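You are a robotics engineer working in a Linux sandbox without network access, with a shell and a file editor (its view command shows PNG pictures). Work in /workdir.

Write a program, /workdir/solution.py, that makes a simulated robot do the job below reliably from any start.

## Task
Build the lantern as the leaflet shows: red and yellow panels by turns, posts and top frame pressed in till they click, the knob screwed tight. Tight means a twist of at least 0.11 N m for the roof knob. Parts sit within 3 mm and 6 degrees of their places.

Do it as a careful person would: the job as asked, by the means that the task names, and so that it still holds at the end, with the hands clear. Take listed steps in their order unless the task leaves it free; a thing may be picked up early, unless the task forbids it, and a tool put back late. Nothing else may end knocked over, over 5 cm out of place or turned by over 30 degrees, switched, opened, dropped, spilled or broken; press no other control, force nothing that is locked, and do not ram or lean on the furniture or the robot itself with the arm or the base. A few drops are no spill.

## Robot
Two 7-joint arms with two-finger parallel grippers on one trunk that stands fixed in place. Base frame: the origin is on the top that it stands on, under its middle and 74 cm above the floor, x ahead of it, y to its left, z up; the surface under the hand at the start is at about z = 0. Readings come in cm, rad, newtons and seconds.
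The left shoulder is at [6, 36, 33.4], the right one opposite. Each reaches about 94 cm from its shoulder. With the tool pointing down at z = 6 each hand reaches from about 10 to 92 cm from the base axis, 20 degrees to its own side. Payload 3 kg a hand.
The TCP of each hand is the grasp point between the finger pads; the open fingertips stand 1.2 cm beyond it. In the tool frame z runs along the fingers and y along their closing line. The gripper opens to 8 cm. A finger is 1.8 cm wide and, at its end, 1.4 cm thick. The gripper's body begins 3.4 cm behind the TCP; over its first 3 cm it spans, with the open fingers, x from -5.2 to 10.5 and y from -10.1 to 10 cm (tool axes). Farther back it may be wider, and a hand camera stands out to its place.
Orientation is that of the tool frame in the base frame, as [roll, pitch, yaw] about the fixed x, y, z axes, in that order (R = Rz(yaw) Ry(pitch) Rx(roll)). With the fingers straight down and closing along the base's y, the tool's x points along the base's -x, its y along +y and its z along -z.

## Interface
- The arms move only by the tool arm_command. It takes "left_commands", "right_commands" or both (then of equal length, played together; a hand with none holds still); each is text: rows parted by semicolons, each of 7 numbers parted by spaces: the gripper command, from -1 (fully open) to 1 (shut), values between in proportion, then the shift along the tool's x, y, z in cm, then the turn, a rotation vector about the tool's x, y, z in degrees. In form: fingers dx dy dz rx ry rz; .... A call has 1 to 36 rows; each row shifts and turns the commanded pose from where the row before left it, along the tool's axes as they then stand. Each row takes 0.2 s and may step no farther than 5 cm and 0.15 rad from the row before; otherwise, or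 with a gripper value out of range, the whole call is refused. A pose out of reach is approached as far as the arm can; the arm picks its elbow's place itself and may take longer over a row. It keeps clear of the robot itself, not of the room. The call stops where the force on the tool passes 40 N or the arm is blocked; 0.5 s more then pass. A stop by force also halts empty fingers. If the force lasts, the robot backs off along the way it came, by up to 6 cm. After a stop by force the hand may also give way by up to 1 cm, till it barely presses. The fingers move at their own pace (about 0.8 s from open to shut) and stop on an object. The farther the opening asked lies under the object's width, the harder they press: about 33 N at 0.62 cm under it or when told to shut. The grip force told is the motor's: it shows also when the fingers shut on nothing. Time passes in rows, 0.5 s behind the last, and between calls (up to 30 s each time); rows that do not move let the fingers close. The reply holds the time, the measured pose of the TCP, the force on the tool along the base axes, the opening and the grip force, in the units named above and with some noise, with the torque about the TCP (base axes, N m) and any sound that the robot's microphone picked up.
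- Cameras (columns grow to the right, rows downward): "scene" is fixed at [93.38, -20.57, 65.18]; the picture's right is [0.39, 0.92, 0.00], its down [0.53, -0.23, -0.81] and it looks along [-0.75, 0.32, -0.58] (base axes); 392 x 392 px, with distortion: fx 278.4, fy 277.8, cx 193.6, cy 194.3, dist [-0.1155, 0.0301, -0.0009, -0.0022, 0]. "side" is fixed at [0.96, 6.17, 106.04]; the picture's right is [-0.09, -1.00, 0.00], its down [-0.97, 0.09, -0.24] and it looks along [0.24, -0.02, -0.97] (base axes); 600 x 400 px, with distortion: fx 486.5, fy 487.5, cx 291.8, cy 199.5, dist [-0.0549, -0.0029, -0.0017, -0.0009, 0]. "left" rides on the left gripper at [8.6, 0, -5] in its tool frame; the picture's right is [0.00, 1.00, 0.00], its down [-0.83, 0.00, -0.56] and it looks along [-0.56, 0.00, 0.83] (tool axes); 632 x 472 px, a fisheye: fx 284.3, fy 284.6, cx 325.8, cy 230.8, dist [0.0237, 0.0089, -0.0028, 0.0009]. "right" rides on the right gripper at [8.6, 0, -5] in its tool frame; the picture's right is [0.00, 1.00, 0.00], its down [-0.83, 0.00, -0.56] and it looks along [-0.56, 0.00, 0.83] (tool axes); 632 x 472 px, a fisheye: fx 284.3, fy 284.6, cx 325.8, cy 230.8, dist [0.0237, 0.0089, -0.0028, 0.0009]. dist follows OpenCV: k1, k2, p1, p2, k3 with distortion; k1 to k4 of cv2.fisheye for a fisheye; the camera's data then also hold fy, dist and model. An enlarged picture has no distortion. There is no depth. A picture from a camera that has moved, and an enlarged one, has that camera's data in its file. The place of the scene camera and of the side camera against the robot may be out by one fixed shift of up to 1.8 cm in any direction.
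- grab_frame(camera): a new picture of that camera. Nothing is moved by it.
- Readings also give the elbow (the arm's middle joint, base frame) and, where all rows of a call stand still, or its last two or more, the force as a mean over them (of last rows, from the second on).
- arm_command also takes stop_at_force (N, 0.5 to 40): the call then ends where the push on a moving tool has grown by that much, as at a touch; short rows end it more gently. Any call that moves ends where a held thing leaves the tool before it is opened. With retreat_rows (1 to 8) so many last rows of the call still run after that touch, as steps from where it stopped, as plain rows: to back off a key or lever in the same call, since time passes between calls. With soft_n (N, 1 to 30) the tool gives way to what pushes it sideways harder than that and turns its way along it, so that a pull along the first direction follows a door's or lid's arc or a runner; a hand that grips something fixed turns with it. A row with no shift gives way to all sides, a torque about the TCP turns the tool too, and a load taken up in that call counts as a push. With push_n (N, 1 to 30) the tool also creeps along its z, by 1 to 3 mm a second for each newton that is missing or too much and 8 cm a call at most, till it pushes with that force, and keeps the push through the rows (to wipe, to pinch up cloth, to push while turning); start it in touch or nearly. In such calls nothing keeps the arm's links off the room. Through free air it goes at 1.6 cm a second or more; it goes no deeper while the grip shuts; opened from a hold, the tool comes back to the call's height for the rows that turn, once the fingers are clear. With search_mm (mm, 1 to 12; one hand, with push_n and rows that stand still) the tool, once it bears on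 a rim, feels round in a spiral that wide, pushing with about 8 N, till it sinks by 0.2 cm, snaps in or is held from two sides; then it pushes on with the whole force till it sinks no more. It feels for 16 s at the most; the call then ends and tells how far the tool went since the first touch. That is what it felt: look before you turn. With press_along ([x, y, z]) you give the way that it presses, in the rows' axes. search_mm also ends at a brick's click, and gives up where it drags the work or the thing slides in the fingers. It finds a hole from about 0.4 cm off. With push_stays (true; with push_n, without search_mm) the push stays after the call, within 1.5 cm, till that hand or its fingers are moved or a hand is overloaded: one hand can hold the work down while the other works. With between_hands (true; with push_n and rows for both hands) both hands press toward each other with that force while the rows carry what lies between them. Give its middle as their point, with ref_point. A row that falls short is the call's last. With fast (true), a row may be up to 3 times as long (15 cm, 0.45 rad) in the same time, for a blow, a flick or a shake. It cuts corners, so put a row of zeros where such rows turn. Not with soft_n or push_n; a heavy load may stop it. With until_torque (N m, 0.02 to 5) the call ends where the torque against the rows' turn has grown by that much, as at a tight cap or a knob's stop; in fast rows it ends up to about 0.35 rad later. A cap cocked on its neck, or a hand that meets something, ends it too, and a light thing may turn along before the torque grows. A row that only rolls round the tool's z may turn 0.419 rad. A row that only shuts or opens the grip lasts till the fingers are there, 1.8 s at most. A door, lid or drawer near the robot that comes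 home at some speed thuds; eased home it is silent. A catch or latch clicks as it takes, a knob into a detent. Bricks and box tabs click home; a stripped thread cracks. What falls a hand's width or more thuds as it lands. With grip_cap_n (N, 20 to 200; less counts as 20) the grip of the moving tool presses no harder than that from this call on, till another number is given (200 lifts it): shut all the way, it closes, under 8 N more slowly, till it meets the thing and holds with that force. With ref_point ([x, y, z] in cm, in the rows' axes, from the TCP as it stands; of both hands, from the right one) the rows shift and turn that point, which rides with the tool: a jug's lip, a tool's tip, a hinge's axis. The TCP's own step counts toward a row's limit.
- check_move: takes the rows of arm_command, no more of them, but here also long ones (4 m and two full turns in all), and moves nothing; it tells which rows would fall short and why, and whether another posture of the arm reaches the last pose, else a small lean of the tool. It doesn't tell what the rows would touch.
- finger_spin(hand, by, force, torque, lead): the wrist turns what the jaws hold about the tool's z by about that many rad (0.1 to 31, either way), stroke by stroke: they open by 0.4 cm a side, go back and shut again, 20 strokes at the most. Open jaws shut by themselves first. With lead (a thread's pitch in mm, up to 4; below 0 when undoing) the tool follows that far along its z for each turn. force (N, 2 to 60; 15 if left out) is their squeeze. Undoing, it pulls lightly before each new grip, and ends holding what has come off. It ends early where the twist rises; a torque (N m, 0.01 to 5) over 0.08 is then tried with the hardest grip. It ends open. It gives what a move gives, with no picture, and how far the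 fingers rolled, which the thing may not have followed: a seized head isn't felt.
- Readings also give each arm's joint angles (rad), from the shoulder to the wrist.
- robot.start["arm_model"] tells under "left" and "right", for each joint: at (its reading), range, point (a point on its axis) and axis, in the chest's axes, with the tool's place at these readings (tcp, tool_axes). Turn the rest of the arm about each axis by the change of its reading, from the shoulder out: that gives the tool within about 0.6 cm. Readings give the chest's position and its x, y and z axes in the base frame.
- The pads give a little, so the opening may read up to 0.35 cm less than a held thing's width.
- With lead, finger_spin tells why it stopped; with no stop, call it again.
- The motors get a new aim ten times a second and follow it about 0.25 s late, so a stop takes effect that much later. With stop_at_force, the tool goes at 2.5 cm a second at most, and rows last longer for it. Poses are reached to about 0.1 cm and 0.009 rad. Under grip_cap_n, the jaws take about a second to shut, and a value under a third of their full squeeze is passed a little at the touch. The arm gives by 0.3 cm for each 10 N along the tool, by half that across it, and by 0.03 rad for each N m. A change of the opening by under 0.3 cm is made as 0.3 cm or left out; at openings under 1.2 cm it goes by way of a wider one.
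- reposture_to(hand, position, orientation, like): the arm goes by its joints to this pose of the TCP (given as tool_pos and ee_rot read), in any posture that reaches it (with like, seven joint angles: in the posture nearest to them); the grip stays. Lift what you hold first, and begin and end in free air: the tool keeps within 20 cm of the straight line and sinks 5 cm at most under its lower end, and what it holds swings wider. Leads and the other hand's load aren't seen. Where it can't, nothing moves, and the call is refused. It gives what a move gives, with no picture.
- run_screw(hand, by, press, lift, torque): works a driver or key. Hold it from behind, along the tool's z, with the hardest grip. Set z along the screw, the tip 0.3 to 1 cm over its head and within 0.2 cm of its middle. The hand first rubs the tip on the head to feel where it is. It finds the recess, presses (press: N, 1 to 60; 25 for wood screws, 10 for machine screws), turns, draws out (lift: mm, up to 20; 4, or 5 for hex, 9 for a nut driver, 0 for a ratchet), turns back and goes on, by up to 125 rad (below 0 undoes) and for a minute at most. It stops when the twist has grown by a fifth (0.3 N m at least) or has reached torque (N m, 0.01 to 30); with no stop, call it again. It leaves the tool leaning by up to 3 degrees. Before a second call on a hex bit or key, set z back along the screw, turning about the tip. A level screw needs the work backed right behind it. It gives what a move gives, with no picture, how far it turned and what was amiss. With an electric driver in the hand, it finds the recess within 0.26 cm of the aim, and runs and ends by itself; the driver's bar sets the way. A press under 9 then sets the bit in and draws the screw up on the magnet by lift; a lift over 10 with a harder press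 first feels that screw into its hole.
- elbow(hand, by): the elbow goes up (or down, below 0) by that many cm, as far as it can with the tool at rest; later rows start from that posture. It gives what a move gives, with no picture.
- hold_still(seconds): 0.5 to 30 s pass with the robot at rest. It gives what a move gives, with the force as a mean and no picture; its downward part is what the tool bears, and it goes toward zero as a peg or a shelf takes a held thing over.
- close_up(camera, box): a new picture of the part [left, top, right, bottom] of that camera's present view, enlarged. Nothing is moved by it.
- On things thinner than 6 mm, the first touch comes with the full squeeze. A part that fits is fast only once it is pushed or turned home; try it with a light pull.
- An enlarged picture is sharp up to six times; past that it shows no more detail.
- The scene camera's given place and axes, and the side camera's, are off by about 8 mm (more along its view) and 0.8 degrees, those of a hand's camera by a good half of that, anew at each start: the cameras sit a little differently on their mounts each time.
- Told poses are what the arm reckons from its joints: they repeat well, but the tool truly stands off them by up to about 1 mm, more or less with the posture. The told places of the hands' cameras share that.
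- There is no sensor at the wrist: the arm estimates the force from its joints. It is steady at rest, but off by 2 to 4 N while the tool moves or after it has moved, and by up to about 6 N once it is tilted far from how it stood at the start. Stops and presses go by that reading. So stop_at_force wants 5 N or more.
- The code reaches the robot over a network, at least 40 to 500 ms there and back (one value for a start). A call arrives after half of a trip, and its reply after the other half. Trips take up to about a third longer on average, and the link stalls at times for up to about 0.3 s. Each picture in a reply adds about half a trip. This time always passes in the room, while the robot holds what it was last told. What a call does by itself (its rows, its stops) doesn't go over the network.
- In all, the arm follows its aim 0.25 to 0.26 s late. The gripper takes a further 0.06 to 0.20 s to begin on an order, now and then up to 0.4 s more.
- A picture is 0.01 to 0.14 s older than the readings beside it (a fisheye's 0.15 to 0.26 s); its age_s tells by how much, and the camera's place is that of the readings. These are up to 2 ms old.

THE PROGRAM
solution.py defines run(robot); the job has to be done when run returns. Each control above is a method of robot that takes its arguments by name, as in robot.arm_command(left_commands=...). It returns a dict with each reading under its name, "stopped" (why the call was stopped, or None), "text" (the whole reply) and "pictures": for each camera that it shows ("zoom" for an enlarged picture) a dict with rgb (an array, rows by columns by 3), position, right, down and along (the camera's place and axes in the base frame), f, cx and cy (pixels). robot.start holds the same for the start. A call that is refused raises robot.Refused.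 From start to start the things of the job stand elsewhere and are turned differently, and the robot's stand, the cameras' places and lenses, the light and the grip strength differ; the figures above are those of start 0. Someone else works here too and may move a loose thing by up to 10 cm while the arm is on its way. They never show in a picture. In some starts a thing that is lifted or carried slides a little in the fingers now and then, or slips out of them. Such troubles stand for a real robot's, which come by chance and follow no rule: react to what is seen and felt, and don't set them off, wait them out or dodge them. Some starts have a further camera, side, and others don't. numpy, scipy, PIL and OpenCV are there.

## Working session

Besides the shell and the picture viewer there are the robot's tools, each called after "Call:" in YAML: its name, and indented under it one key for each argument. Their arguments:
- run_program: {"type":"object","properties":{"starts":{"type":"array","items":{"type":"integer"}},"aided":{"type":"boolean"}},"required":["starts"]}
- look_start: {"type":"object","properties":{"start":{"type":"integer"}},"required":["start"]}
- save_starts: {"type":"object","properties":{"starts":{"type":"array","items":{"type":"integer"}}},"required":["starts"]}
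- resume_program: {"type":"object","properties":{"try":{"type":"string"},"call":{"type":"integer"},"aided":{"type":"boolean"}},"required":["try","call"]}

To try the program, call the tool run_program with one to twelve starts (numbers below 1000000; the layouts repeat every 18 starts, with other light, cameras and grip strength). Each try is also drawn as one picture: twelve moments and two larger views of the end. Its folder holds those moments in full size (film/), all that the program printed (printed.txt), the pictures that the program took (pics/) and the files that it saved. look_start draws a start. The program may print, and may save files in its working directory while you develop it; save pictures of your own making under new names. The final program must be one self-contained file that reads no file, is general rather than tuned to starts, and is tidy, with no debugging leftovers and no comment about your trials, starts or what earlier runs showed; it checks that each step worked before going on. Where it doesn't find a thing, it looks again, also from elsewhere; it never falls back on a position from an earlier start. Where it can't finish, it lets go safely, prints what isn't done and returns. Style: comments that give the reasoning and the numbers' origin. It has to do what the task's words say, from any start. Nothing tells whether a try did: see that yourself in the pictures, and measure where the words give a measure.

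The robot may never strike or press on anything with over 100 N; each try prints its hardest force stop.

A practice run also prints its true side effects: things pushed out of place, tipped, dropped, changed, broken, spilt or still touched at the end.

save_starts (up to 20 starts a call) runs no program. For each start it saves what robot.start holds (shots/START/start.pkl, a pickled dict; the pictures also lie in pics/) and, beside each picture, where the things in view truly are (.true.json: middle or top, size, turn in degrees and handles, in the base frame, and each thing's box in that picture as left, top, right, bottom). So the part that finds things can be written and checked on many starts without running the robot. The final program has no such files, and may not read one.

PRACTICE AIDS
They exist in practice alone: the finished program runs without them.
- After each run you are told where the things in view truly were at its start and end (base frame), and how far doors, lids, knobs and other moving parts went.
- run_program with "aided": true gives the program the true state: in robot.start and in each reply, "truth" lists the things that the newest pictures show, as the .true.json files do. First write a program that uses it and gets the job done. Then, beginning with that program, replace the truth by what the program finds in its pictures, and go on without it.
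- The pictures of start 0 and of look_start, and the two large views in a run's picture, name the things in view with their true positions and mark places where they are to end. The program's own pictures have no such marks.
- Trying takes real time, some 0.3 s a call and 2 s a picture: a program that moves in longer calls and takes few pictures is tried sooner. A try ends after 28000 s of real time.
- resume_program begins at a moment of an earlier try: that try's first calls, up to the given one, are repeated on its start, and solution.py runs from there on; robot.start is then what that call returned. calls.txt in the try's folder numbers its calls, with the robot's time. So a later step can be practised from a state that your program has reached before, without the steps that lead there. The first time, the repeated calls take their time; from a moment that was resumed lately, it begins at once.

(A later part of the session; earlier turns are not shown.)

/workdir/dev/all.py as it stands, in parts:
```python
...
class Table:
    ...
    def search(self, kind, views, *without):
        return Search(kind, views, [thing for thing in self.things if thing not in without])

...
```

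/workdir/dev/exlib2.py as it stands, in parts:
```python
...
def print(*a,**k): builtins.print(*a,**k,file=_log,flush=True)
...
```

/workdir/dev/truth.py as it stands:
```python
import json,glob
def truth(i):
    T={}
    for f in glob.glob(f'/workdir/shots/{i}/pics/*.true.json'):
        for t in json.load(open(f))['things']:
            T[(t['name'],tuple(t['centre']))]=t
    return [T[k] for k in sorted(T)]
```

```bash
cd /workdir; awk '$1>=235' runs/036_start59/log.txt | grep -v -E "settle|seek|blot" | cut -c1-190 | head -30; cat dev/t8.py; cat dev/t1.py | head -30
```

```text
 235 FORCED DROP red panel (35.37 12.69 8.52 T0.8 y104.0)
 235 SETBACK the red panel slipped out
 235 ===== red panel (29.80 12.71 0.15 t90.0 h-180 y45) 413.6 call 219
 238 travel right (31.91 6.85 18.78 t20.0 h-120 y-120) [-0.04  -0.058 -0.029 -0.002  0.005 -0.001] None via z26
 245 travel right (34.92 22.88 21.96 t0.0 h90 y-90) [ 0.038  0.04  -0.086  0.    -0.002 -0.001] None via z26
 249   fit#32 red panel framed (34.98 17.03 2.06 t90.7 h-91 y90) step [ 0.22 -0.21  0.1 ] [ 3.4 -2.3 -2.6] share 0.85 n126 dbt [0.02 0.04 0.08]
 249       truth fish panel err [ 0.14  0.13 -0.08] tilt 90 yaw -1.0
 249   fit#33 red panel framed (35.12 29.16 2.25 t89.7 h89 y90) step [ 0.23 -0.18  0.19] [ 3.  -2.6 -2.6] share 0.81 n120 dbt [0.02 0.04 0.09]
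 249       truth fish panel err [0.16 1.26 0.02] tilt 90 yaw -1.0
 249 identify red panel (34.98 17.03 2.06 t90.7 h-91 y90) 0.851 0.879 #33
 249 in the way None None
 249 ===== red panel (34.98 17.03 2.06 t90.7 h-91 y90) 430.1 call 231
 253 travel right (35.03 22.50 22.00 t0.0 h-120 y60) [ 0.043  0.001 -0.047 -0.001 -0.001  0.002] None via z26
 260 travel right (35.26 22.83 20.67 t0.0 h90 y-90) [-0.077 -0.064 -0.02  -0.003 -0.004  0.002] None via z26
 265   fit#34 red panel framed (35.23 17.08 0.78 t90.0 h-91 y65) step [0.42 0.13 0.03] [-0.  -0.1  1.3] share 0.53 n67 dbt [0.02 0.03 0.07]
 265       truth fish panel err [ 0.4   0.18 -1.42] tilt 90 yaw -1.0
 265   fit#35 red panel framed (35.38 29.19 0.77 t90.0 h89 y113) step [0.42 0.15 0.02] [ 0.  -0.1  1.3] share 0.50 n63 dbt [0.02 0.05 0.07]
 265       truth fish panel err [ 0.41  1.29 -1.43] tilt 90 yaw -1.0
 265   fit#36 red panel framed (35.23 17.08 0.78 t90.0 h-91 y74) step [0.41 0.18 0.03] [-0.  -0.1  1.5] share 0.53 n67 dbt [0.02 0.03 0.07]
 265       truth fish panel err [ 0.4   0.18 -1.42] tilt 90 yaw -1.0
 265   fit#37 red panel framed (35.38 29.18 0.77 t90.0 h89 y94) step [0.41 0.18 0.01] [ 0.  -0.1  1.5] share 0.51 n64 dbt [0.02 0.05 0.07]
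 265       truth fish panel err [ 0.41  1.28 -1.44] tilt 90 yaw -1.0
 265   fit#38 red panel framed (35.37 28.36 0.76 t90.0 h89 y77) step [ 0.36 -0.12  0.01] [-0.  -0.1  0.3] share 0.48 n62 dbt [0.02 0.06 0.07]
 265       truth fish panel err [ 0.4   0.46 -1.44] tilt 90 yaw -1.0
 265   fit#39 red panel framed (35.23 17.05 0.78 t90.0 h-91 y61) step [0.37 0.67 0.03] [-0.  -0.1  0.3] share 0.53 n67 dbt [0.02 0.03 0.07]
 265       truth fish panel err [ 0.4   0.15 -1.42] tilt 90 yaw -1.0
 265   fit#40 red panel framed (34.98 27.97 2.12 t89.4 h89 y-90) step [ 0.17 -0.24  0.51] [ 0.4  2.4 -3. ] share 0.69 n102 dbt [0.03 0.07 0.16]
 265       truth fish panel err [ 0.02  0.07 -0.14] tilt 90 yaw -1.0
 265   fit#41 red panel framed (34.86 17.00 1.99 t90.5 h-91 y-90) step [0.18 0.89 0.5 ] [ 0.3  2.4 -3. ] share 0.86 n127 dbt [0.02 0.03 0.08]
 265       truth fish panel err [ 0.03  0.1  -0.16] tilt 90 yaw -1.0
exec(open('/workdir/dev/t1.py').read())
# planner dry run with a fake robot
W=pickle.load(open('/workdir/dev/worlds.pkl','rb')); TR=pickle.load(open('/workdir/dev/truth.pkl','rb'))
K={k.name:k for k in (TRAY,LEAFLET,BASE,HOLDER,CANDLE,POST,RED,YELLOW,FRAME,ROOF,KNOB)}
class R: 
    start=pickle.load(open('/workdir/shots/0/start.pkl','rb'))
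Arm.reaches=lambda s,p:True
Planner.use=lambda s,a:None
_note=note
def note(*a):
    if a[0]=='WAY': _note(*a)
def world(l):
    b=Builder(R()); tb=b.table; tb.things=[Thing(K[n],p,K[n] in (POST,RED,YELLOW,TRAY,LEAFLET,BASE)) for n,p in W[l]]
    tb.lantern=tb.of(BASE)[0]; tb.lantern.kind=Lantern()
    tb.of(CANDLE)[0].pose=tpose(TR[l]['battery candle'][0])
    sl=[t.pose for t in tb.of(RED)+tb.of(YELLOW)]; tb.stands={POST:[t.pose for t in tb.of(POST)],RED:sl,YELLOW:sl}
    tb.racks=balls(np.vstack([*apply(np.array(tb.stands[POST]),UP[None]),*apply(np.array(sl),lattice(range(-2,3),[0],[1]))]),0.7)
    return b
def mv(b,th,free):
    tb=b.table; print('%-8s'%th.kind.name[:8],end='')
    w=b.planner.choose(th,free)
    if w is None: print('NONE',describe(th.pose)); return False
    if w.seat is not None:
        tb.things.remove(th); tb.lantern.kind=Lantern((*tb.lantern.kind.parts,(th.kind,w.seat))); return True
    th.pose=w.goal; th.set_down+=1
    if th.kind is KNOB and w.goal[2,2]>.8: th.pose=shift(*w.goal[:2,3],tb.floor(w.goal[None,:3,3])[0])
    return True
def dry(b,kind,seats):
    tb=b.table
    for rep in range(6):
        th=max(tb.of(kind),key=lambda t:(not tb.racked(t) or t.set_down>0,t.pose[0,3]))
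        free=[s for s in seats if not tb.lantern.kind.has(kind,s)]
        m=th
        for _ in range(3):
            if m is None or mv(b,m,free if m is th else []): break
            m=b.planner.in_the_way(m); print('  in the way',m and m.kind.name,m and describe(m.pose))
        if th not in tb.things: return
    print('FAIL'); tb.things.remove(th); tb.lantern.kind=Lantern((*tb.lantern.kind.parts,(kind,free[0])))
if __name__=='__main__':
  for l in map(int,sys.argv[1:]):
    b=world(l); print('LAYOUT',l)
    for kind,seats in STEPS:
        for _ in seats: dry(b,kind,seats)
import sys,glob,pickle,time
import os
_p=[open(f).read() for f in sorted(glob.glob('/workdir/src/*.py'))]; _p.insert(1,open('/workdir/src/0_dev.txt').read().replace('open("log.txt", "w")','sys.stdout'))
open('/workdir/dev/all.py','w').write(''.join(_p)); exec(compile(''.join(_p),'/workdir/dev/all.py','exec'))
np.set_printoptions(precision=3,suppress=True,linewidth=170)
def rundir(l): return glob.glob(f'/workdir/runs/00[89]_start{l+18}')[0]
def ld(f,m=np.zeros(6)):
    d=pickle.load(open(f,'rb')); v=View(d['pic'],m); v.S=d['S']; v.hand=d['hand']; v.truth=d.get('truth') or d['S'].get('truth')
    v.tool=shift(*v.S[v.hand+'_tool_pos']); v.tool[:3,:3]=Rotation.from_euler('xyz',v.S[v.hand+'_ee_rot']).as_matrix(); return v
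def draw(v,kind,pose,gain=1.3):
    im=np.clip(v.picture['rgb']*gain,0,255).astype(np.uint8)
    e=kind.outline(apply(inverse(pose),v.eye[None])[0])
    for p in v.project(apply(pose,e.points)):
        if abs(p).max()<5000: cv2.circle(im,tuple(int(a) for a in p*16),14,(0,255,0),-1,cv2.LINE_AA,4)
    return im
def save(ims,cols=3,scale=1,f='/workdir/view/a.png'):
    H=max(i.shape[0] for i in ims); W=max(i.shape[1] for i in ims)
    ims=[np.pad(i,((0,H-i.shape[0]),(0,W-i.shape[1]),(0,0))) for i in ims]; cols=min(cols,len(ims))
    ims+=[ims[0]*0]*(-len(ims)%cols)
    im=np.vstack([np.hstack(ims[k:k+cols]) for k in range(0,len(ims),cols)])
    cv2.imwrite(f,cv2.resize(im,None,fx=scale,fy=scale,interpolation=cv2.INTER_AREA)[...,::-1])
sys.path.insert(0,'/workdir/dev')
from truth import truth
def tpose(t): return shift(*t['centre'][:2],t['foot_top_z'][0])@turn('z',t['yaw'])
import os
CAL=pickle.load(open('/workdir/dev/cal.pkl','rb')) if os.path.exists('/workdir/dev/cal.pkl') else None
def sv(l,n): return ld(f'{rundir(l)}/{n}.pkl',CAL[l,n[0]][0])
def rect(v,T,xs,ys,step=2,gain=1.4):
    from geo import grid
    P=apply(T,np.stack([*np.meshgrid(xs,ys),np.zeros((len(ys),len(xs)))],-1))
```

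```bash
cd /workdir; python3 - <<'E'
import cv2,numpy as np
a=cv2.imread('runs/036_start59/fit032.jpg'); print(a.shape)
cv2.imwrite('view/a.png',cv2.resize(a,None,fx=.8,fy=.8))
E
cat src/1_geometry.py | sed -n 1,125p
```

```text
(632, 1264, 3)
"""Builds the hexagonal lantern in the leaflet's order.

    holder, candle, six posts, three red panels, three yellow panels, top frame, roof, knob

Every part goes through the same cycle: find it, measure it from close by, choose an arm and a grip
that suit both the pick and the place, measure it again in the fingers, lower it by feel and check
that it sits. A part that no single grip can bring home is first set down where a better grip is
possible. All seeing is done with the two hand cameras, which are calibrated on the lantern's base.

Lengths are in cm, angles in degrees unless said otherwise, and poses are 4 x 4 matrices.
"""
import heapq
import itertools
from collections import namedtuple

import cv2
import numpy as np
from scipy.optimize import least_squares
from scipy.spatial.distance import cdist
from scipy.spatial.transform import Rotation

RANDOM = np.random.default_rng(0)
UP = np.array([0.0, 0.0, 1.0])
inverse = np.linalg.inv


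# ------------------------------------------------------------------------------------------------
# Poses
# ------------------------------------------------------------------------------------------------

def shift(x=0.0, y=0.0, z=0.0):
    pose = np.eye(4)
    pose[:3, 3] = x, y, z
    return pose


def turn(axis, degrees):
    """A turn about the axis "x", "y" or "z"."""
    i, j = {"x": (1, 2), "y": (2, 0), "z": (0, 1)}[axis]
    cos, sin = np.cos(np.radians(degrees)), np.sin(np.radians(degrees))
    pose = np.eye(4)
    pose[i, i], pose[i, j], pose[j, i], pose[j, j] = cos, -sin, sin, cos
    return pose


def apply(pose, points):
    """Points carried by one pose, or by each of a stack of poses."""
    return points @ np.swapaxes(pose[..., :3, :3], -1, -2) + pose[..., None, :3, 3]


def nudged(pose, step):
    """The pose shifted by step[:3] and turned about its own origin by step[3:] (rad), both in the
    outer frame's axes. A stack of steps gives a stack of poses."""
    step = np.asarray(step, float)
    out = np.broadcast_to(pose, step.shape[:-1] + (4, 4)).copy()
    out[..., :3, :3] = Rotation.from_rotvec(step[..., 3:]).as_matrix() @ pose[:3, :3]
    out[..., :3, 3] += step[..., :3]
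    return out


def step_between(start, end):
    """The step with which `nudged` turns one pose into the other."""
    rotation = Rotation.from_matrix(end[:3, :3] @ start[:3, :3].T)
    return np.r_[end[:3, 3] - start[:3, 3], rotation.as_rotvec()]


def subdivided(poses, distance, degrees):
    """The poses with so many put in between that no step is longer than the limits."""
    out = [poses[0]]
    for start, end in zip(poses, poses[1:]):
        step = step_between(start, end)
        count = 1 + int(max(length(step[:3]) / distance, np.degrees(length(step[3:])) / degrees))
        out += list(nudged(start, np.outer(np.arange(1, count + 1) / count, step)))
    return np.array(out)


def spread(across, up, tilt, yaw):
    """Standard deviations of a step: horizontal and vertical in cm, tilt and yaw in degrees."""
    return np.r_[across, across, up, np.radians([tilt, tilt, yaw])]


def length(vectors):
    return np.linalg.norm(vectors, axis=-1)


def unit(vectors):
    return vectors / (length(vectors)[..., None] + 1e-12)


def angle_between(a, b):
    return np.degrees(np.arccos(np.clip(unit(a) @ unit(b), -1, 1)))


def heading(vector):
    return np.degrees(np.arctan2(vector[1], vector[0]))


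def wrapped(degrees, period=360):
    return (degrees + period / 2) % period - period / 2


def circle(radius, height, count, phase=0.0):
    angles = np.radians(phase + np.arange(count) * 360 / count)
    return np.c_[radius * np.cos(angles), radius * np.sin(angles), np.full(count, float(height))]


def lattice(xs, ys, zs):
    return np.array(list(itertools.product(xs, ys, zs)), float)


def balls(points, radius):
    """Spheres as rows of x, y, z, radius. Obstacles and things that block a view are made of them."""
    return np.c_[points, np.full(len(points), radius)]


def moved_balls(pose, spheres):
    return np.c_[apply(pose, spheres[:, :3]), spheres[:, 3]]


NO_BALLS = np.zeros((0, 4))
```

View /workdir/view/a.png

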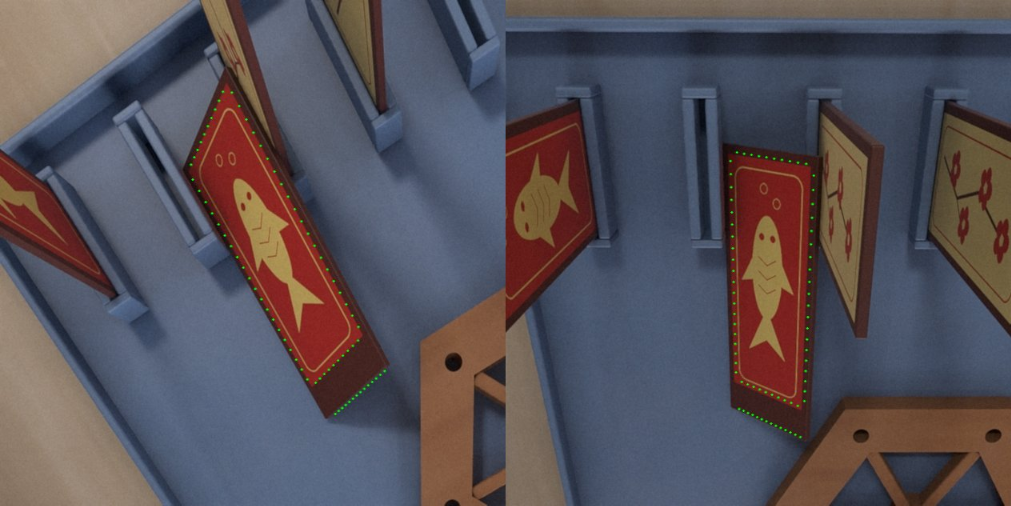

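```bash
cd /workdir; grep -n "=====" runs/037_start108/log.txt | cut -c1-120 | sed -n 8,26p; L=$(grep -n "===== red" runs/037_start108/log.txt | sed -n 2p | cut -d: -f1); sed -n "$L,+75p" runs/037_start108/log.txt | grep -v -E "way\?|twisted|UNTW" | cut -c1-200
```

```text
361: 775 ===== post (33.89 -30.65 0.60 T0.0 y89.6) 791.5 call 637
377: 814 ===== post (29.69 -30.62 0.60 T0.0 y89.6) 839.9 call 663
393: 844 ===== post (25.49 -30.59 0.60 T0.0 y89.6) 873.5 call 686
410: 880 ===== post (21.29 -30.56 0.60 T0.0 y89.6) 917.8 call 710
425: 917 ===== post (17.09 -30.54 0.60 T0.0 y89.6) 959.6 call 734
440: 954 ===== red panel (36.38 40.38 0.60 T0.0 y90.1) 1000.7 call 756
474:1028 ===== red panel (23.78 40.36 0.60 T0.0 y90.1) 1079.2 call 809
506:1083 ===== red panel (36.39 40.35 0.60 T0.0 y89.6) 1140.0 call 849
513:1092 ===== red panel (36.39 40.35 0.60 T0.0 y89.6) 1152.5 call 858
528:1120 ===== red panel (34.39 40.30 0.30 T34.6 y89.8) 1184.4 call 877
590:1220 ===== red panel (23.74 40.38 0.60 T0.0 y89.9) 1305.0 call 951
611:1260 ===== red panel (36.39 40.35 0.60 T0.0 y89.6) 1351.9 call 980
632:1307 ===== red panel (19.58 40.35 0.60 T0.0 y90.1) 1410.0 call 1012
658:1349 ===== red panel (36.32 40.41 0.60 T0.0 y89.7) 1463.5 call 1045
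685:1420 ===== yellow panel (40.58 40.38 0.60 T0.0 y90.1) 1534.5 call 1090
708:1470 ===== yellow panel (32.18 40.37 0.60 T0.0 y90.1) 1591.3 call 1124
729:1522 ===== yellow panel (27.98 40.37 0.60 T0.0 y90.1) 1643.1 call 1156
763:1590 ===== top frame (34.69 25.78 0.60 T0.0 y30.2) 1699.7 call 1203
801:1678 ===== roof (31.28 -15.98 0.60 T0.0 y-9.9) 1792.5 call 1263
1028 ===== red panel (23.78 40.36 0.60 T0.0 y90.1) 1079.2 call 809
1030 WAY 12.6 left (23.78 40.36 10.20 t30.0 h0 y0) -> (36.39 40.35 10.20 t30.0 h-0 y-0) False 4.4
1035 travel left (30.59 40.37 16.96 t30.0 h0 y0) [ 0.052 -0.061 -0.109 -0.004 -0.006 -0.   ] None via z26
1036   fit#97 red panel  (23.77 40.38 0.60 T1.2 y89.9) step [ 0.02  0.01 -0.  ] [-1.2  0.1 -0.2] share 1.00 n50 dbt [0.03 0.04 0.05]
1039     settle [-0.01   0.107 -0.008  0.002  0.    -0.   ]
1039     settle [-0.02  -0.073  0.032  0.002  0.    -0.002]
1041     settle [-0.02  -0.002  0.034 -0.001  0.004 -0.001]
1042 gripped red panel 4.41 [ 0.034 -0.    -0.02 ]
1046 travel left (36.41 40.35 25.16 t30.0 h-0 y-0) [-0.04   0.095 -0.006 -0.005 -0.003  0.004] None via z26
1048   fit#98 red panel framed (36.11 40.29 15.61 T1.8 y89.0) step [ 0.   -0.05  0.  ] [-0.1  1.6  0.3] share 0.97 n72 dbt [0.06 0.02 0.04]
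1048     settle [-0.028  0.099 -0.505 -0.003 -0.032  0.01 ]
1050     settle [ 0.052  0.009 -0.015  0.005 -0.001 -0.004]
1051     settle [-0.028 -0.001  0.045 -0.004 -0.003  0.006]
1052     settle [-0.008 -0.051 -0.045  0.003  0.003 -0.003]
1059     settle [ 0.072 -0.001  0.025 -0.004 -0.002  0.004]
1060     settle [-0.088  0.009 -0.095  0.003  0.001 -0.003]
1061     settle [ 0.032  0.009  0.075 -0.003 -0.001  0.005]
1062     settle [ 0.032 -0.101 -0.015  0.005  0.003 -0.004]
1066    ! 833 arm_command ['stopped in row 1 (left hand): the force on the tool changed by as much as was asked; the commanded pose now li']
1066  touch 1.555 [0. 0.] [-0.002 -0.069] [-0.4  1.1  6.3]
1068     settle [ 0.012 -0.05  -0.055 -0.002  0.002 -0.003]
1069     settle [-0.098  0.04  -0.015  0.     0.     0.003]
1070     settle [ 0.112 -0.04   0.015  0.    -0.002 -0.001]
1071     settle [-0.058  0.04  -0.055  0.    -0.002 -0.002]
1074    ! 840 arm_command ['stopped in row 1 (left hand): the force on the tool changed by as much as was asked; the commanded pose now li']
1074  touch 1.535 [0.   0.13] [ 0.028 -0.07 ] [-2.2  2.1  2.3]
1076     settle [-0.028 -0.002 -0.025  0.     0.001  0.   ]
1077    ! 843 arm_command ['stopped in row 1 (left hand): the force on the tool changed by as much as was asked; the commanded pose now li']
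1077  touch 1.525 [ 0.   -0.13] [ 0.048 -0.088] [-1.4  1.5  2.6]
1079     settle [0.022 0.001 0.035 0.    0.001 0.001]
1081    ! 846 arm_command ['stopped in row 1 (left hand): the force on the tool changed by as much as was asked; the commanded pose now li']
1081  touch -0.095 [0.   0.26] [0.078 0.039] [-1.3  0.3  3.5]
1083 ===== red panel (36.39 40.35 0.60 T0.0 y89.6) 1140.0 call 849
1087 WAY 3.8 left (36.39 40.35 9.50 t0.0 h90 y-90) -> (34.16 9.18 10.11 t0.1 h-160 y148) True 0.3
1090 travel left (41.39 40.32 16.50 t0.0 h90 y-90) [ 0.06  -0.05  -0.042 -0.    -0.002 -0.002] None via z40
1092   fit#99 red panel  (36.31 40.45 0.60 T0.4 y89.8) step [ 0.09  0.08 -0.  ] [-0.4  0.   0.2] share 0.06 n3 dbt [0.27 0.23 0.05]
1092 SETBACK the red panel isn't where it was
1092 ===== red panel (36.39 40.35 0.60 T0.0 y89.6) 1152.5 call 858
1097 travel left (48.44 47.43 20.16 t45.0 h30 y30) [ 0.012  0.023 -0.004 -0.001 -0.    -0.001] None via z26
1098   fit#100 red panel  (36.28 40.30 0.60 T0.4 y89.7) step [-0.06  0.11  0.  ] [-0.4 -0.   0.1] share 0.04 n2 dbt [0.09 0.22 0.05]
1100 seek red panel (35.55 43.52 2.80 t90.0 h104 y-76) 0.568
1108 travel left (36.75 26.78 16.21 t45.0 h-90 y-90) [-0.058  0.068 -0.042 -0.002  0.003 -0.001] None via z26
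1110 seek red panel (33.97 38.34 2.80 t90.0 h-155 y25) 0.717
1113   fit#101 red panel framed (40.67 40.16 9.50 t31.1 h-6 y91) step [0.78 0.27 0.13] [0.6 2.  2.2] share 0.53 n63 dbt [0.05 0.05 0.13]
1114   fit#102 red panel framed (34.28 40.45 -0.04 T33.0 y89.3) step [0.79 0.03 0.84] [-0.9  4.   2.4] share 0.72 n97 dbt [0.06 0.04 0.12]
1114   fit#103 red panel framed (34.39 40.30 0.30 T34.6 y89.8) step [0.71 0.01 0.68] [-3.1  7.1  1.2] share 0.99 n123 dbt [0.07 0.03 0.13]
1114   fit#104 red panel framed (41.24 40.25 10.23 t34.6 h-1 y90) step [0.69 0.01 0.64] [-2.8  7.   1.3] share 0.76 n102 dbt [0.04 0.03 0.09]
1114 identify red panel (34.39 40.30 0.30 T34.6 y89.8) 0.992 0.832 #104
1116 WAY 21.5 left (40.24 40.28 8.78 t4.6 h0 y180) -> (23.74 40.38 10.90 t30.0 h-0 y-0) False 4.4
1119 travel left (45.53 40.26 15.77 t4.6 h0 y180) [ 0.015 -0.063  0.063  0.003 -0.006 -0.003] None via z26
1120   fit#105 red panel  (34.45 40.44 0.30 T34.7 y90.1) step [ 0.15 -0.06 -0.  ] [0.1 0.  0.3] share 0.15 n6 dbt [0.09 0.13 0.05]
1120 SETBACK the red panel isn't where it was
1120 ===== red panel (34.39 40.30 0.30 T34.6 y89.8) 1184.4 call 877
1126 travel left (38.06 40.39 22.93 t0.0 h-180 y0) [-0.041 -0.039  0.023 -0.004  0.002 -0.002] None via z40
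1128 seek red panel (29.90 41.03 0.75 t90.0 h175 y40) 0.72
1134 travel left (39.94 42.67 25.23 t15.0 h30 y-150) [-0.009 -0.03   0.043  0.    -0.004  0.004] None via z26
1136 seek red panel (38.23 39.49 0.60 T0.0 y50.5) 0.434
1136   blot (36.92 41.90 4.60 T0.0 y-9.9) 0.952
1139   fit#106 red panel framed (33.58 40.50 -2.57 T26.6 y78.4) step [-0.51  0.08 -0.21] [ 2.1 11.7  1.7] share 0.33 n40 dbt [0.07 0.03 0.14]
1139   fit#107 red panel framed (38.69 40.24 8.80 t22.2 h-4 y76) step [-0.35  0.08  0.12] [2.3 7.2 1.4] share 0.29 n34 dbt [0.08 0.03 0.18]
1139   fit#108 red panel framed (37.55 40.18 10.31 t13.0 h-11 y-115) step [ 0.37  0.15 -0.2 ] [-1.8 -1.3 -3.7] share 0.26 n39 dbt [0.06 0.02 0.13]
1139   fit#109 red panel framed (34.55 40.65 -1.19 T15.2 y-115.6) step [0.29 0.15 0.03] [-2.3  1.  -4.6] share 0.31 n36 dbt [0.07 0.02 0.23]
1139   fit#110 red panel framed (38.62 40.41 8.64 t23.5 h3 y-84) step [ 0.52  0.19 -0.14] [ 4.   1.2 -2.7] share 0.29 n33 dbt [0.05 0.02 0.15]
1139   fit#111 red panel framed (33.76 40.18 -2.55 T23.7 y-83.7) step [ 0.49  0.19 -0.24] [ 4.4  1.5 -1.9] share 0.39 n44 dbt [0.05 0.02 0.12]
1139   fit#112 red panel framed (33.60 40.38 -1.71 T26.6 y95.1) step [ 1.08  0.21 -0.32] [-0.9 -1.9 -1.1] share 0.40 n40 dbt [0.05 0.02 0.21]
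1139   fit#113 red panel framed (39.99 40.30 9.25 t34.2 h-0 y103) step [1.29 0.21 0.27] [0.6 5.7 3.2] share 0.45 n51 dbt [0.06 0.02 0.1 ]
1139 identify red panel (39.99 40.30 9.25 t34.2 h-0 y103) 0.447 0.742 #113
1144 travel left (36.79 30.27 30.95 t15.0 h-90 y90) [-0.088 -0.002  0.009 -0.005  0.003 -0.004] None via z40
1146 seek red panel (33.36 39.43 2.80 t90.0 h-157 y23) 0.52
1151   fit#114 red panel framed (40.68 40.30 9.55 t34.4 h-0 y-90) step [0.17 0.14 0.19] [-1.7  5.   0.4] share 0.63 n114 dbt [0.07 0.01 0.11]
```

```bash
cd /workdir; cat > dev/racks.py <<'E'
import glob,re,sys
for d in sorted(glob.glob('/workdir/runs/'+sys.argv[1]+'_*')):
    try: L=open(d+'/log.txt').read().splitlines()
    except: continue
    for i,l in enumerate(L):
        m=re.search(r'WAY \S+ (\w+) (\(.*?\)) -> (\(.*?\)) False (4.4|0.3|1.2)',l)
        if not m: continue
        out=[]
        for r in L[i+1:i+80]:
            if '=====' in r or 'WAY' in r: break
            f=re.search(r'fit#\d+ \S+( panel)? (framed)? ?(\(.*?\)) step (\[.*?\]) (\[.*?\]) share (\S+)',r)
            if f: out.append(('H' if f[2] else 'L')+f[3]+f[4]+f[5]+f[6])
            t=re.search(r'touch (\S+) (\[.*?\]) (\[.*?\])',r)
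            if t: out.append('T'+t[1]+t[2]+t[3])
            if 'truth' in r: out.append(r.split('err')[1])
            if 'SETBACK' in r: out.append(r[5:])
        print(d[14:],m[1],m[2],m[3],m[4]); print('      '+'\n      '.join(re.sub(' +',' ',o) for o in out))
E
python3 dev/racks.py '03[4-7]' | grep -v "^ *$" | cut -c1-150 | head -190
```

```text
034_start46 left (23.62 40.31 10.20 t30.0 h-0 y-0) (36.31 40.45 10.20 t30.0 h-0 y-0) 4.4
      L(23.60 40.44 0.59 T1.1 y90.0)[ 0.12 0.02 -0.01][-1.1 0. 0.3]1.00
       [-0.1 -0.06 -0.01] tilt 1 yaw -90.0
      H(36.10 40.40 15.63 T1.0 y89.7)[ 0.01 -0.03 0.03][-0.2 1.3 -0. ]0.96
       [-0.01 -0.04 0.03] tilt 1 yaw -90.0
      T0.003[ 0.027 -0.057][0. 2.9 2.4]
034_start46 left (27.82 40.29 10.20 t30.0 h-0 y-0) (36.28 40.40 10.19 t30.0 h-0 y-0) 4.4
      L(27.85 40.44 0.60 T0.0 y89.9)[ 0.15 -0.03 -0. ][-0. -0. 0.2]1.00
       [-0.05 -0.06 -0. ] tilt 0 yaw -90.0
      H(36.30 40.54 15.62 T0.6 y90.0)[-0.02 -0.05 -0.01][-0.2 -0.4 -0.4]1.00
       [-0.03 -0. 0.02] tilt 1 yaw -90.0
      T-0.027[ 0.007 -0.037][0.7 3.5 1.8]
034_start46 left (32.02 40.27 10.20 t30.0 h-0 y-0) (27.85 40.44 10.20 t30.0 h-0 y-0) 4.4
      L(32.05 40.27 0.60 T0.4 y89.9)[-0. -0.03 0. ][ 0.4 -0. 0.2]0.32
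       [-0.21 -0.24 0. ] tilt 2 yaw -90.0
      SETBACK the yellow panel isn't where it was
034_start46 left (32.35 40.48 10.19 t21.7 h-0 y-0) (27.85 40.44 10.20 t20.0 h-0 y-0) 4.4
      L(32.06 40.46 0.59 T1.8 y89.8)[-0.03 0.01 -0.01][0. 0. 0.2]1.00
       [-0.07 -0.04 -0.01] tilt 2 yaw -90.0
      H(27.99 40.48 15.50 T0.5 y89.9)[-0.02 -0.04 0.04][-0.1 -0.4 -0.1]0.95
       [-0.04 -0.07 -0. ] tilt 1 yaw -90.0
      T-0.041[ 0.042 -0.019][0.7 1.4 2.5]
034_start46 left (27.85 40.44 10.20 t20.0 h-0 y-0) (32.10 40.46 10.19 t20.0 h-0 y-0) 4.4
      L(27.86 40.39 0.59 T0.2 y89.9)[-0.06 -0.01 -0.01][ 0.2 0. -0. ]1.00
       [-0.02 -0.01 -0.01] tilt 0 yaw -90.0
      H(32.13 40.38 15.59 T0.3 y90.1)[ 0. -0.04 -0.01][-0.3 -0.1 -0.4]0.93
       [-0.05 -0.04 -0.01] tilt 1 yaw -90.0
      T0.005[0.013 0.077][-0.3 2.3 2.3]
034_start46 right (32.10 40.46 10.19 t20.0 h-90 y-90) (27.87 40.39 10.19 t20.0 h-90 y-90) 0.3
      L(32.07 40.63 0.59 T0.1 y90.3)[0.17 0.04 0. ][0.1 0. 0.5]1.00
       [-0.02 0.03 -0.01] tilt 0 yaw -90.0
      H(27.95 40.46 15.60 T0.2 y89.5)[-0. 0.02 0. ][-0.1 0.2 0.1]0.96
       [-0.05 0.04 -0. ] tilt 0 yaw -90.0
      T1.595[ 0.015 -0.004][-2.4 -1.8 -1. ]
      H(27.85 40.43 15.57 T0.0 y90.2)[-0.02 -0.01 -0. ][ 0. -0.1 -0.2]1.00
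       [-0.05 0.03 -0.03] tilt 0 yaw -90.0
      H(27.84 40.41 15.56 T0.1 y90.0)[-0.03 -0.01 -0.01][ 0. -0.1 -0. ]0.94
       [-0.05 0.01 -0.04] tilt 0 yaw -90.0
      H(27.83 40.40 15.53 T0.2 y90.0)[-0.08 -0.01 0. ][ 0.1 0.1 -0. ]0.95
       [-0.06 -0.02 -0.07] tilt 0 yaw -90.0
      H(27.83 40.37 15.42 T0.5 y90.0)[ 0.31 -0.01 -1.33][ 0.1 0.3 -0. ]0.96
       [-0.06 -0.08 -0.18] tilt 0 yaw -90.0
      T-0.019[-0.029 0.033][-0.4 -1. 0.3]
034_start46 right (27.87 40.39 10.19 t20.0 h-90 y90) (32.07 40.63 10.19 t20.0 h-90 y90) 0.3
      L(27.90 40.39 0.59 T0.1 y90.5)[ 0. -0.03 -0. ][-0.1 -0. 0.6]1.00
       [-0.02 -0.01 -0.01] tilt 0 yaw -90.0
      H(32.13 40.81 15.62 T0.8 y89.9)[-0.05 0.01 -0.01][ 0.1 -0.6 0. ]0.89
       [-0.05 0.04 -0.08] tilt 0 yaw -90.0
      T-0.008[0.004 0.006][-1.6 -1.4 0.9]
034_start46 right (32.07 40.63 10.19 t20.0 h-90 y90) (27.89 40.39 10.19 t20.0 h-90 y90) 0.3
      L(32.12 40.50 0.58 T0.0 y91.2)[-0.13 -0.05 -0.01][ 0. -0. 0.9]1.00
       [ 0.03 -0.01 -0.02] tilt 0 yaw -89.0
      H(27.90 40.58 15.60 T0.8 y91.0)[-0.05 0.01 -0.01][ 0.1 -0.6 -0.2]0.96
       [-0.01 0. -0. ] tilt 0 yaw -89.0
      T1.558[0.016 0.017][-1.1 -1.5 -1.3]
      H(27.85 40.26 15.58 T0.4 y90.6)[0.03 0. 0. ][ 0. 0.3 -0.2]0.96
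       [-0.07 -0.01 -0.02] tilt 1 yaw -90.0
      H(27.84 40.22 15.62 T0.7 y90.6)[-0. -0.01 -0.02][-0.1 0.7 -0.1]0.91
       [ 0.03 -0.01 0.02] tilt 1 yaw -90.0
      H(27.84 40.16 15.70 T1.5 y90.5)[-0.11 -0.01 -0.07][-0. 1.5 -0.1]0.89
       [0.03 0. 0.1 ] tilt 1 yaw -90.0
      H(27.84 40.18 15.65 T1.2 y90.6)[-0.59 -0.01 -1.44][-0.1 1.2 -0.1]0.91
       [ 0.03 -0. 0.05] tilt 1 yaw -90.0
      T1.611[-0.014 -0.016][-1. -1. 0.1]
      H(27.94 40.31 15.54 T0.2 y90.3)[0. 0.02 0. ][0.1 0. 0.2]0.96
       [-0.08 0.01 0.04] tilt 1 yaw -90.0
      T1.667[ 0.006 -0.032][-0.7 -1.7 -0.7]
      H(27.96 40.35 15.56 T0.2 y90.4)[0.01 0.01 0. ][ 0. 0.1 -0. ]0.93
       [-0.06 0.05 0.06] tilt 1 yaw -90.0
      H(27.94 40.30 15.60 T0.4 y90.4)[-0.02 0. -0.02][-0.1 0.5 -0. ]0.92
       [-0.07 0.04 0.1 ] tilt 1 yaw -90.0
      H(27.95 40.25 15.66 T1.0 y90.4)[-0.1 0.01 -0.06][-0. 1.2 -0. ]0.91
       [-0.07 0.05 0.16] tilt 1 yaw -90.0
      H(27.95 40.28 15.61 T0.8 y90.4)[-0.61 0. -1.42][-0. 0.9 -0. ]0.91
       [-0.07 0.05 0.11] tilt 1 yaw -90.0
      T0.067[ 0.007 -0.027][-0.1 -2.1 1.6]
034_start46 right (27.89 40.39 10.19 t10.0 h-90 y-90) (32.13 40.50 10.18 t10.0 h-89 y-89) 0.3
      L(27.83 40.44 0.59 T0.1 y90.5)[0.05 0.06 0. ][ 0.1 0. -0. ]1.00
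       [-0.06 0.04 -0.01] tilt 0 yaw -90.0
      H(32.13 40.50 15.53 T0.1 y91.3)[0.01 0. 0.01][-0. 0.4 0.1]0.93
       [ 0.03 -0. -0.07] tilt 0 yaw -89.0
      T1.58[0.059 0.06 ][-0.5 -1.9 0.4]
      H(32.06 40.44 15.54 T0.5 y91.3)[0. 0. 0.01][-0. 0.3 0. ]0.96
       [-0.03 0.1 -0.06] tilt 0 yaw -89.0
      H(32.07 40.45 15.58 T0.3 y91.3)[ 0.03 0.01 -0.03][-0.1 0.2 0. ]0.81
       [-0.02 0.12 -0.02] tilt 0 yaw -89.0
      H(32.06 40.50 15.71 T0.2 y91.2)[ 0.14 0.01 -0.15][ 0. -0. 0.1]0.80
       [-0.02 0.19 0.11] tilt 0 yaw -89.0
      H(32.07 40.46 15.61 T0.3 y91.3)[ 0.31 0.01 -1.54][-0. 0.1 0.1]0.81
       [-0.02 0.14 0.01] tilt 0 yaw -89.0
      T1.629[0.084 0.027][-0.6 -1.3 0.6]
      H(32.07 40.50 15.55 T0.3 y91.5)[ 0. -0.02 0.01][ 0.1 0.2 -0.3]0.96
       [-0.04 0.07 -0.05] tilt 0 yaw -89.0
      T1.624[0.036 0.086][-0.2 -0.6 0.1]
      H(32.13 40.46 15.56 T0.3 y91.1)[-0.02 0.02 -0. ][-0.1 -0.1 0.2]0.93
       [ 0.03 0.04 -0.04] tilt 0 yaw -89.0
      H(32.13 40.46 15.58 T0.2 y91.2)[ 0.01 0.01 -0.03][-0.1 -0.2 0.2]0.80
       [-0.08 0.05 -0.02] tilt 0 yaw -89.0
      H(32.12 40.49 15.66 T0.1 y91.1)[ 0.06 0.01 -0.09][-0. -0.3 0.3]0.79
       [-0.08 0.09 0.06] tilt 0 yaw -89.0
      H(32.08 39.82 13.86 T3.1 y90.4)[-0.05 -0. 0.21][ 0. -3.4 1. ]0.57
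       [-0.11 -0.29 -1.75] tilt 0 yaw -89.0
      T0.031[ 0.05 -0.043][-2.3 -1.5 0.6]
034_start46 right (32.13 40.50 10.18 t20.0 h-89 y91) (27.84 40.44 10.19 t20.0 h-90 y90) 0.3
      L(32.10 40.43 0.58 T0.3 y91.5)[-0.06 0.03 -0. ][-0.3 -0. 0.4]1.00
       [-0.03 -0.07 -0.02] tilt 0 yaw -89.0
      H(27.88 40.49 15.57 T0.0 y91.1)[-0.02 0.01 -0. ][ 0.1 -0.3 -0.1]0.96
       [-0.02 -0.01 -0.03] tilt 0 yaw -89.0
      T0.048[0.02 0.047][-0.2 -0.5 1. ]
034_start46 right (27.84 40.44 10.19 t20.0 h-90 y-90) (32.09 40.43 10.18 t20.0 h-88 y-88) 0.3
      L(27.86 40.43 0.59 T1.1 y90.6)[-0.01 -0.03 0. ][-1.1 0.1 0.2]1.00
       [-0.04 0.04 -0.01] tilt 1 yaw -90.0
      H(32.09 40.46 15.61 T0.5 y91.2)[0. 0. 0.][-0. 0.2 -0. ]0.93
       [-0.05 0.04 0.01] tilt 0 yaw -89.0
      T0.008[0. 0.][-0.4 -1.2 0.3]
034_start46 right (32.09 40.43 10.18 t20.0 h-88 y-88) (27.83 40.43 10.19 t20.0 h-89 y-89) 0.3
      L(32.10 40.44 0.58 T0.2 y91.3)[ 0.01 -0. -0. ][-0.2 0. -0.2]1.00
       [-0.02 0.04 -0.02] tilt 0 yaw -89.0
      H(27.83 40.46 15.59 T0.4 y91.0)[ 0.01 -0. 0.01][-0. 0.4 -0. ]0.98
       [ 0. 0.03 -0.01] tilt 0 yaw -89.0
      T-0.028[-0.004 0.004][-1.1 -1.9 -0.8]
034_start46 left (27.83 40.43 10.19 t20.0 h1 y1) (32.09 40.44 10.18 t20.0 h1 y1) 4.4
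      L(27.86 40.34 0.59 T0.0 y90.7)[-0.09 -0.02 -0.01][0. 0. 0.1]1.00
       [-0.04 -0.06 -0.01] tilt 0 yaw -89.0
      H(32.08 40.43 15.58 T0.6 y91.1)[ 0.01 -0.01 0.03][-0.1 -0.3 -0.2]1.00
       [-0.08 0.01 -0.02] tilt 1 yaw -89.0
      T-0.052[ 0.019 -0.023][2.7 1.5 1.5]
034_start46 left (32.09 40.44 10.18 t20.0 h1 y1) (27.86 40.34 10.19 t20.0 h1 y1) 4.4
      L(32.02 40.38 0.58 T1.2 y90.9)[-0.06 0.07 0. ][ 1.2 -0. -0.4]1.00
       [-0.06 -0.02 -0.02] tilt 1 yaw -89.0
      H(27.91 40.24 15.47 T0.3 y90.4)[-0.01 -0.04 -0.01][-0.2 -0.2 -0. ]0.96
       [-0.03 -0.07 -0.03] tilt 0 yaw -90.0
      T-0.011[ 0.014 -0.01 ][-0.8 3.6 2.1]
034_start46 left (27.86 40.34 10.19 t20.0 h1 y1) (32.05 40.38 10.18 t20.0 h1 y1) 4.4
      L(27.82 40.36 0.58 T2.1 y90.4)[ 0.02 0.03 -0.01][-2.1 0. -0.3]1.00
       [-0.08 -0.04 -0.03] tilt 2 yaw -90.0
      H(32.11 40.33 15.61 T0.3 y91.0)[ 0. -0.05 0.04][ 0.1 -0.3 0.1]1.00
       [-0.11 -0.05 0.01] tilt 0 yaw -89.0
      T-0.062[-0.017 0.048][-0.2 1.4 2.6]
034_start48 right (23.60 37.60 10.20 t10.0 h-4 y176) (40.77 36.25 10.19 t10.0 h175 y-5) 4.4
      L(23.74 37.78 0.60 T0.7 y85.3)[ 0.18 -0.13 -0. ][-0.7 -0.1 -0.3]1.00
       [-0.12 -0.02 -0. ] tilt 1 yaw -95.0
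      H(40.60 36.06 15.60 T0.8 y-94.9)[ 0.07 -0.03 0. ][ 0.3 0.9 -0.3]0.95
       [ 0.07 0. -0.1 ] tilt 1 yaw 84.0
      T1.587[0.024 0.011][-0.3 -0.9 0.6]
      H(40.67 36.28 15.53 T0.0 y-95.1)[ 0.01 -0. 0.03][ 0.1 -0. -0. ]1.00
       [ 0.07 -0.02 -0.07] tilt 0 yaw 84.0
      H(40.68 36.28 15.54 T0.1 y-95.5)[ 0.02 -0. 0.02][ 0.2 -0.2 0.4]0.98
       [-0.03 -0.02 -0.06] tilt 0 yaw 84.0
      H(40.68 36.28 15.54 T0.1 y-95.6)[ 0.02 -0. 0.02][ 0.2 -0.2 0.5]0.98
       [-0.03 -0.01 -0.06] tilt 0 yaw 84.0
      H(40.68 36.28 15.53 T0.1 y-95.6)[-0.26 0.01 -1.45][ 0.2 -0.2 0.5]0.98
       [-0.03 -0.02 -0.07] tilt 0 yaw 84.0
      T-0.049[-0.028 0.028][ 0.2 -1. 0.4]
035_start54 left (23.79 40.30 10.20 t30.0 h0 y0) (36.28 40.48 10.20 t30.0 h-0 y-0) 4.4
      L(23.66 40.44 0.60 T1.3 y90.1)[ 0.14 0.14 -0. ][-1.3 0. -0.1]1.00
       [ 0.03 -0.06 -0.01] tilt 1 yaw -90.0
      H(36.02 40.36 15.64 T1.4 y89.4)[ 0.02 -0.09 0.03][0.1 1.6 0.4]1.00
       [-0.04 -0.03 -0.06] tilt 2 yaw -90.0
      T-0.027[0.037 0.021][ 1.1 -0.6 2.9]
035_start54 left (19.59 40.29 11.60 t45.0 h0 y0) (36.28 40.57 11.59 t45.0 h0 y0) 4.4
      L(19.44 40.44 0.60 T1.3 y90.0)[ 0.15 0.15 -0. ][-1.3 0. -0.1]1.00
       [-0.08 -0.06 -0. ] tilt 2 yaw -90.0
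      H(36.40 40.56 15.65 T0.9 y90.4)[-0.01 -0.05 0.01][-0.2 -0.6 -0.3]0.97
       [ 0.02 -0.08 -0.05] tilt 1 yaw -90.0
      T1.541[-0.007 -0.024][ 0.7 -2.3 1.1]
      H(36.27 40.62 15.52 T0.3 y90.0)[-0.02 -0.03 0.01][-0.1 0.1 -0.2]1.00
       [-0. -0.1 -0.08] tilt 0 yaw -90.0
      H(36.27 40.62 15.62 T0.2 y89.8)[ 0.07 -0.01 -0.05][-0.2 -0. 0. ]0.96
       [-0.02 -0.09 0.02] tilt 0 yaw -90.0
      H(36.26 40.62 15.74 T0.1 y89.7)[ 0.17 0. -0.11][-0.2 -0.1 0.1]0.91
       [-0.03 -0.08 0.14] tilt 0 yaw -90.0
      H(36.43 40.61 14.02 T0.9 y89.9)[ 0.06 -0.01 0.08][-0.1 -1.1 0. ]0.55
       [ 0.04 -0.09 -1.58] tilt 0 yaw -90.0
      T1.644[-0.014 0.006][ 2.9 -1.6 2.4]
      H(36.29 40.55 15.55 T0.5 y90.2)[-0.04 -0.01 0.03][ 0. 0.3 -0.2]1.00
       [ 0.03 -0.04 0.05] tilt 1 yaw -90.0
      T1.602[0.012 0.022][ 1.8 -0.9 3. ]
      H(36.23 40.54 15.60 T0.4 y90.3)[-0.03 0. 0.03][ 0. 0.4 -0.1]1.00
       [-0.04 -0.05 0. ] tilt 0 yaw -90.0
      H(36.22 40.55 15.68 T0.4 y90.0)[ 0.03 0.01 -0.02][-0.1 0.4 0.1]0.97
       [-0.05 -0.05 0.08] tilt 0 yaw -90.0
      H(36.22 40.55 15.72 T0.3 y90.0)[ 0.07 0.02 -0.04][-0.1 0.3 0.2]0.97
       [-0.05 -0.04 0.12] tilt 0 yaw -90.0
      H(36.22 40.54 15.66 T0.4 y90.0)[ 1.07 0. -1.06][-0.1 0.4 0.2]0.97
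       [-0.04 -0.05 0.06] tilt 0 yaw -90.0
      T1.648[0.014 0.055][ 0.4 -0.1 2.3]
      H(36.35 40.49 15.50 T0.2 y90.0)[-0.07 -0.03 0. ][ 0.1 -0.1 0. ]1.00
       [-0.05 -0.09 0. ] tilt 0 yaw -90.0
      T1.506[0.012 0.01 ][ 0.7 -1.2 1.4]Traceback (most recent call last):
  File "/workdir/dev/racks.py", line 17, in <module>
    print(d[14:],m[1],m[2],m[3],m[4]); print('      '+'\n      '.join(re.sub(' +',' ',o) for o in out))
                                       ~~~~~^^^^^^^^^^^^^^^^^^^^^^^^^^^^^^^^^^^^^^^^^^^^^^^^^^^^^^^^^^^
BrokenPipeError: [Errno 32] Broken pipe
```

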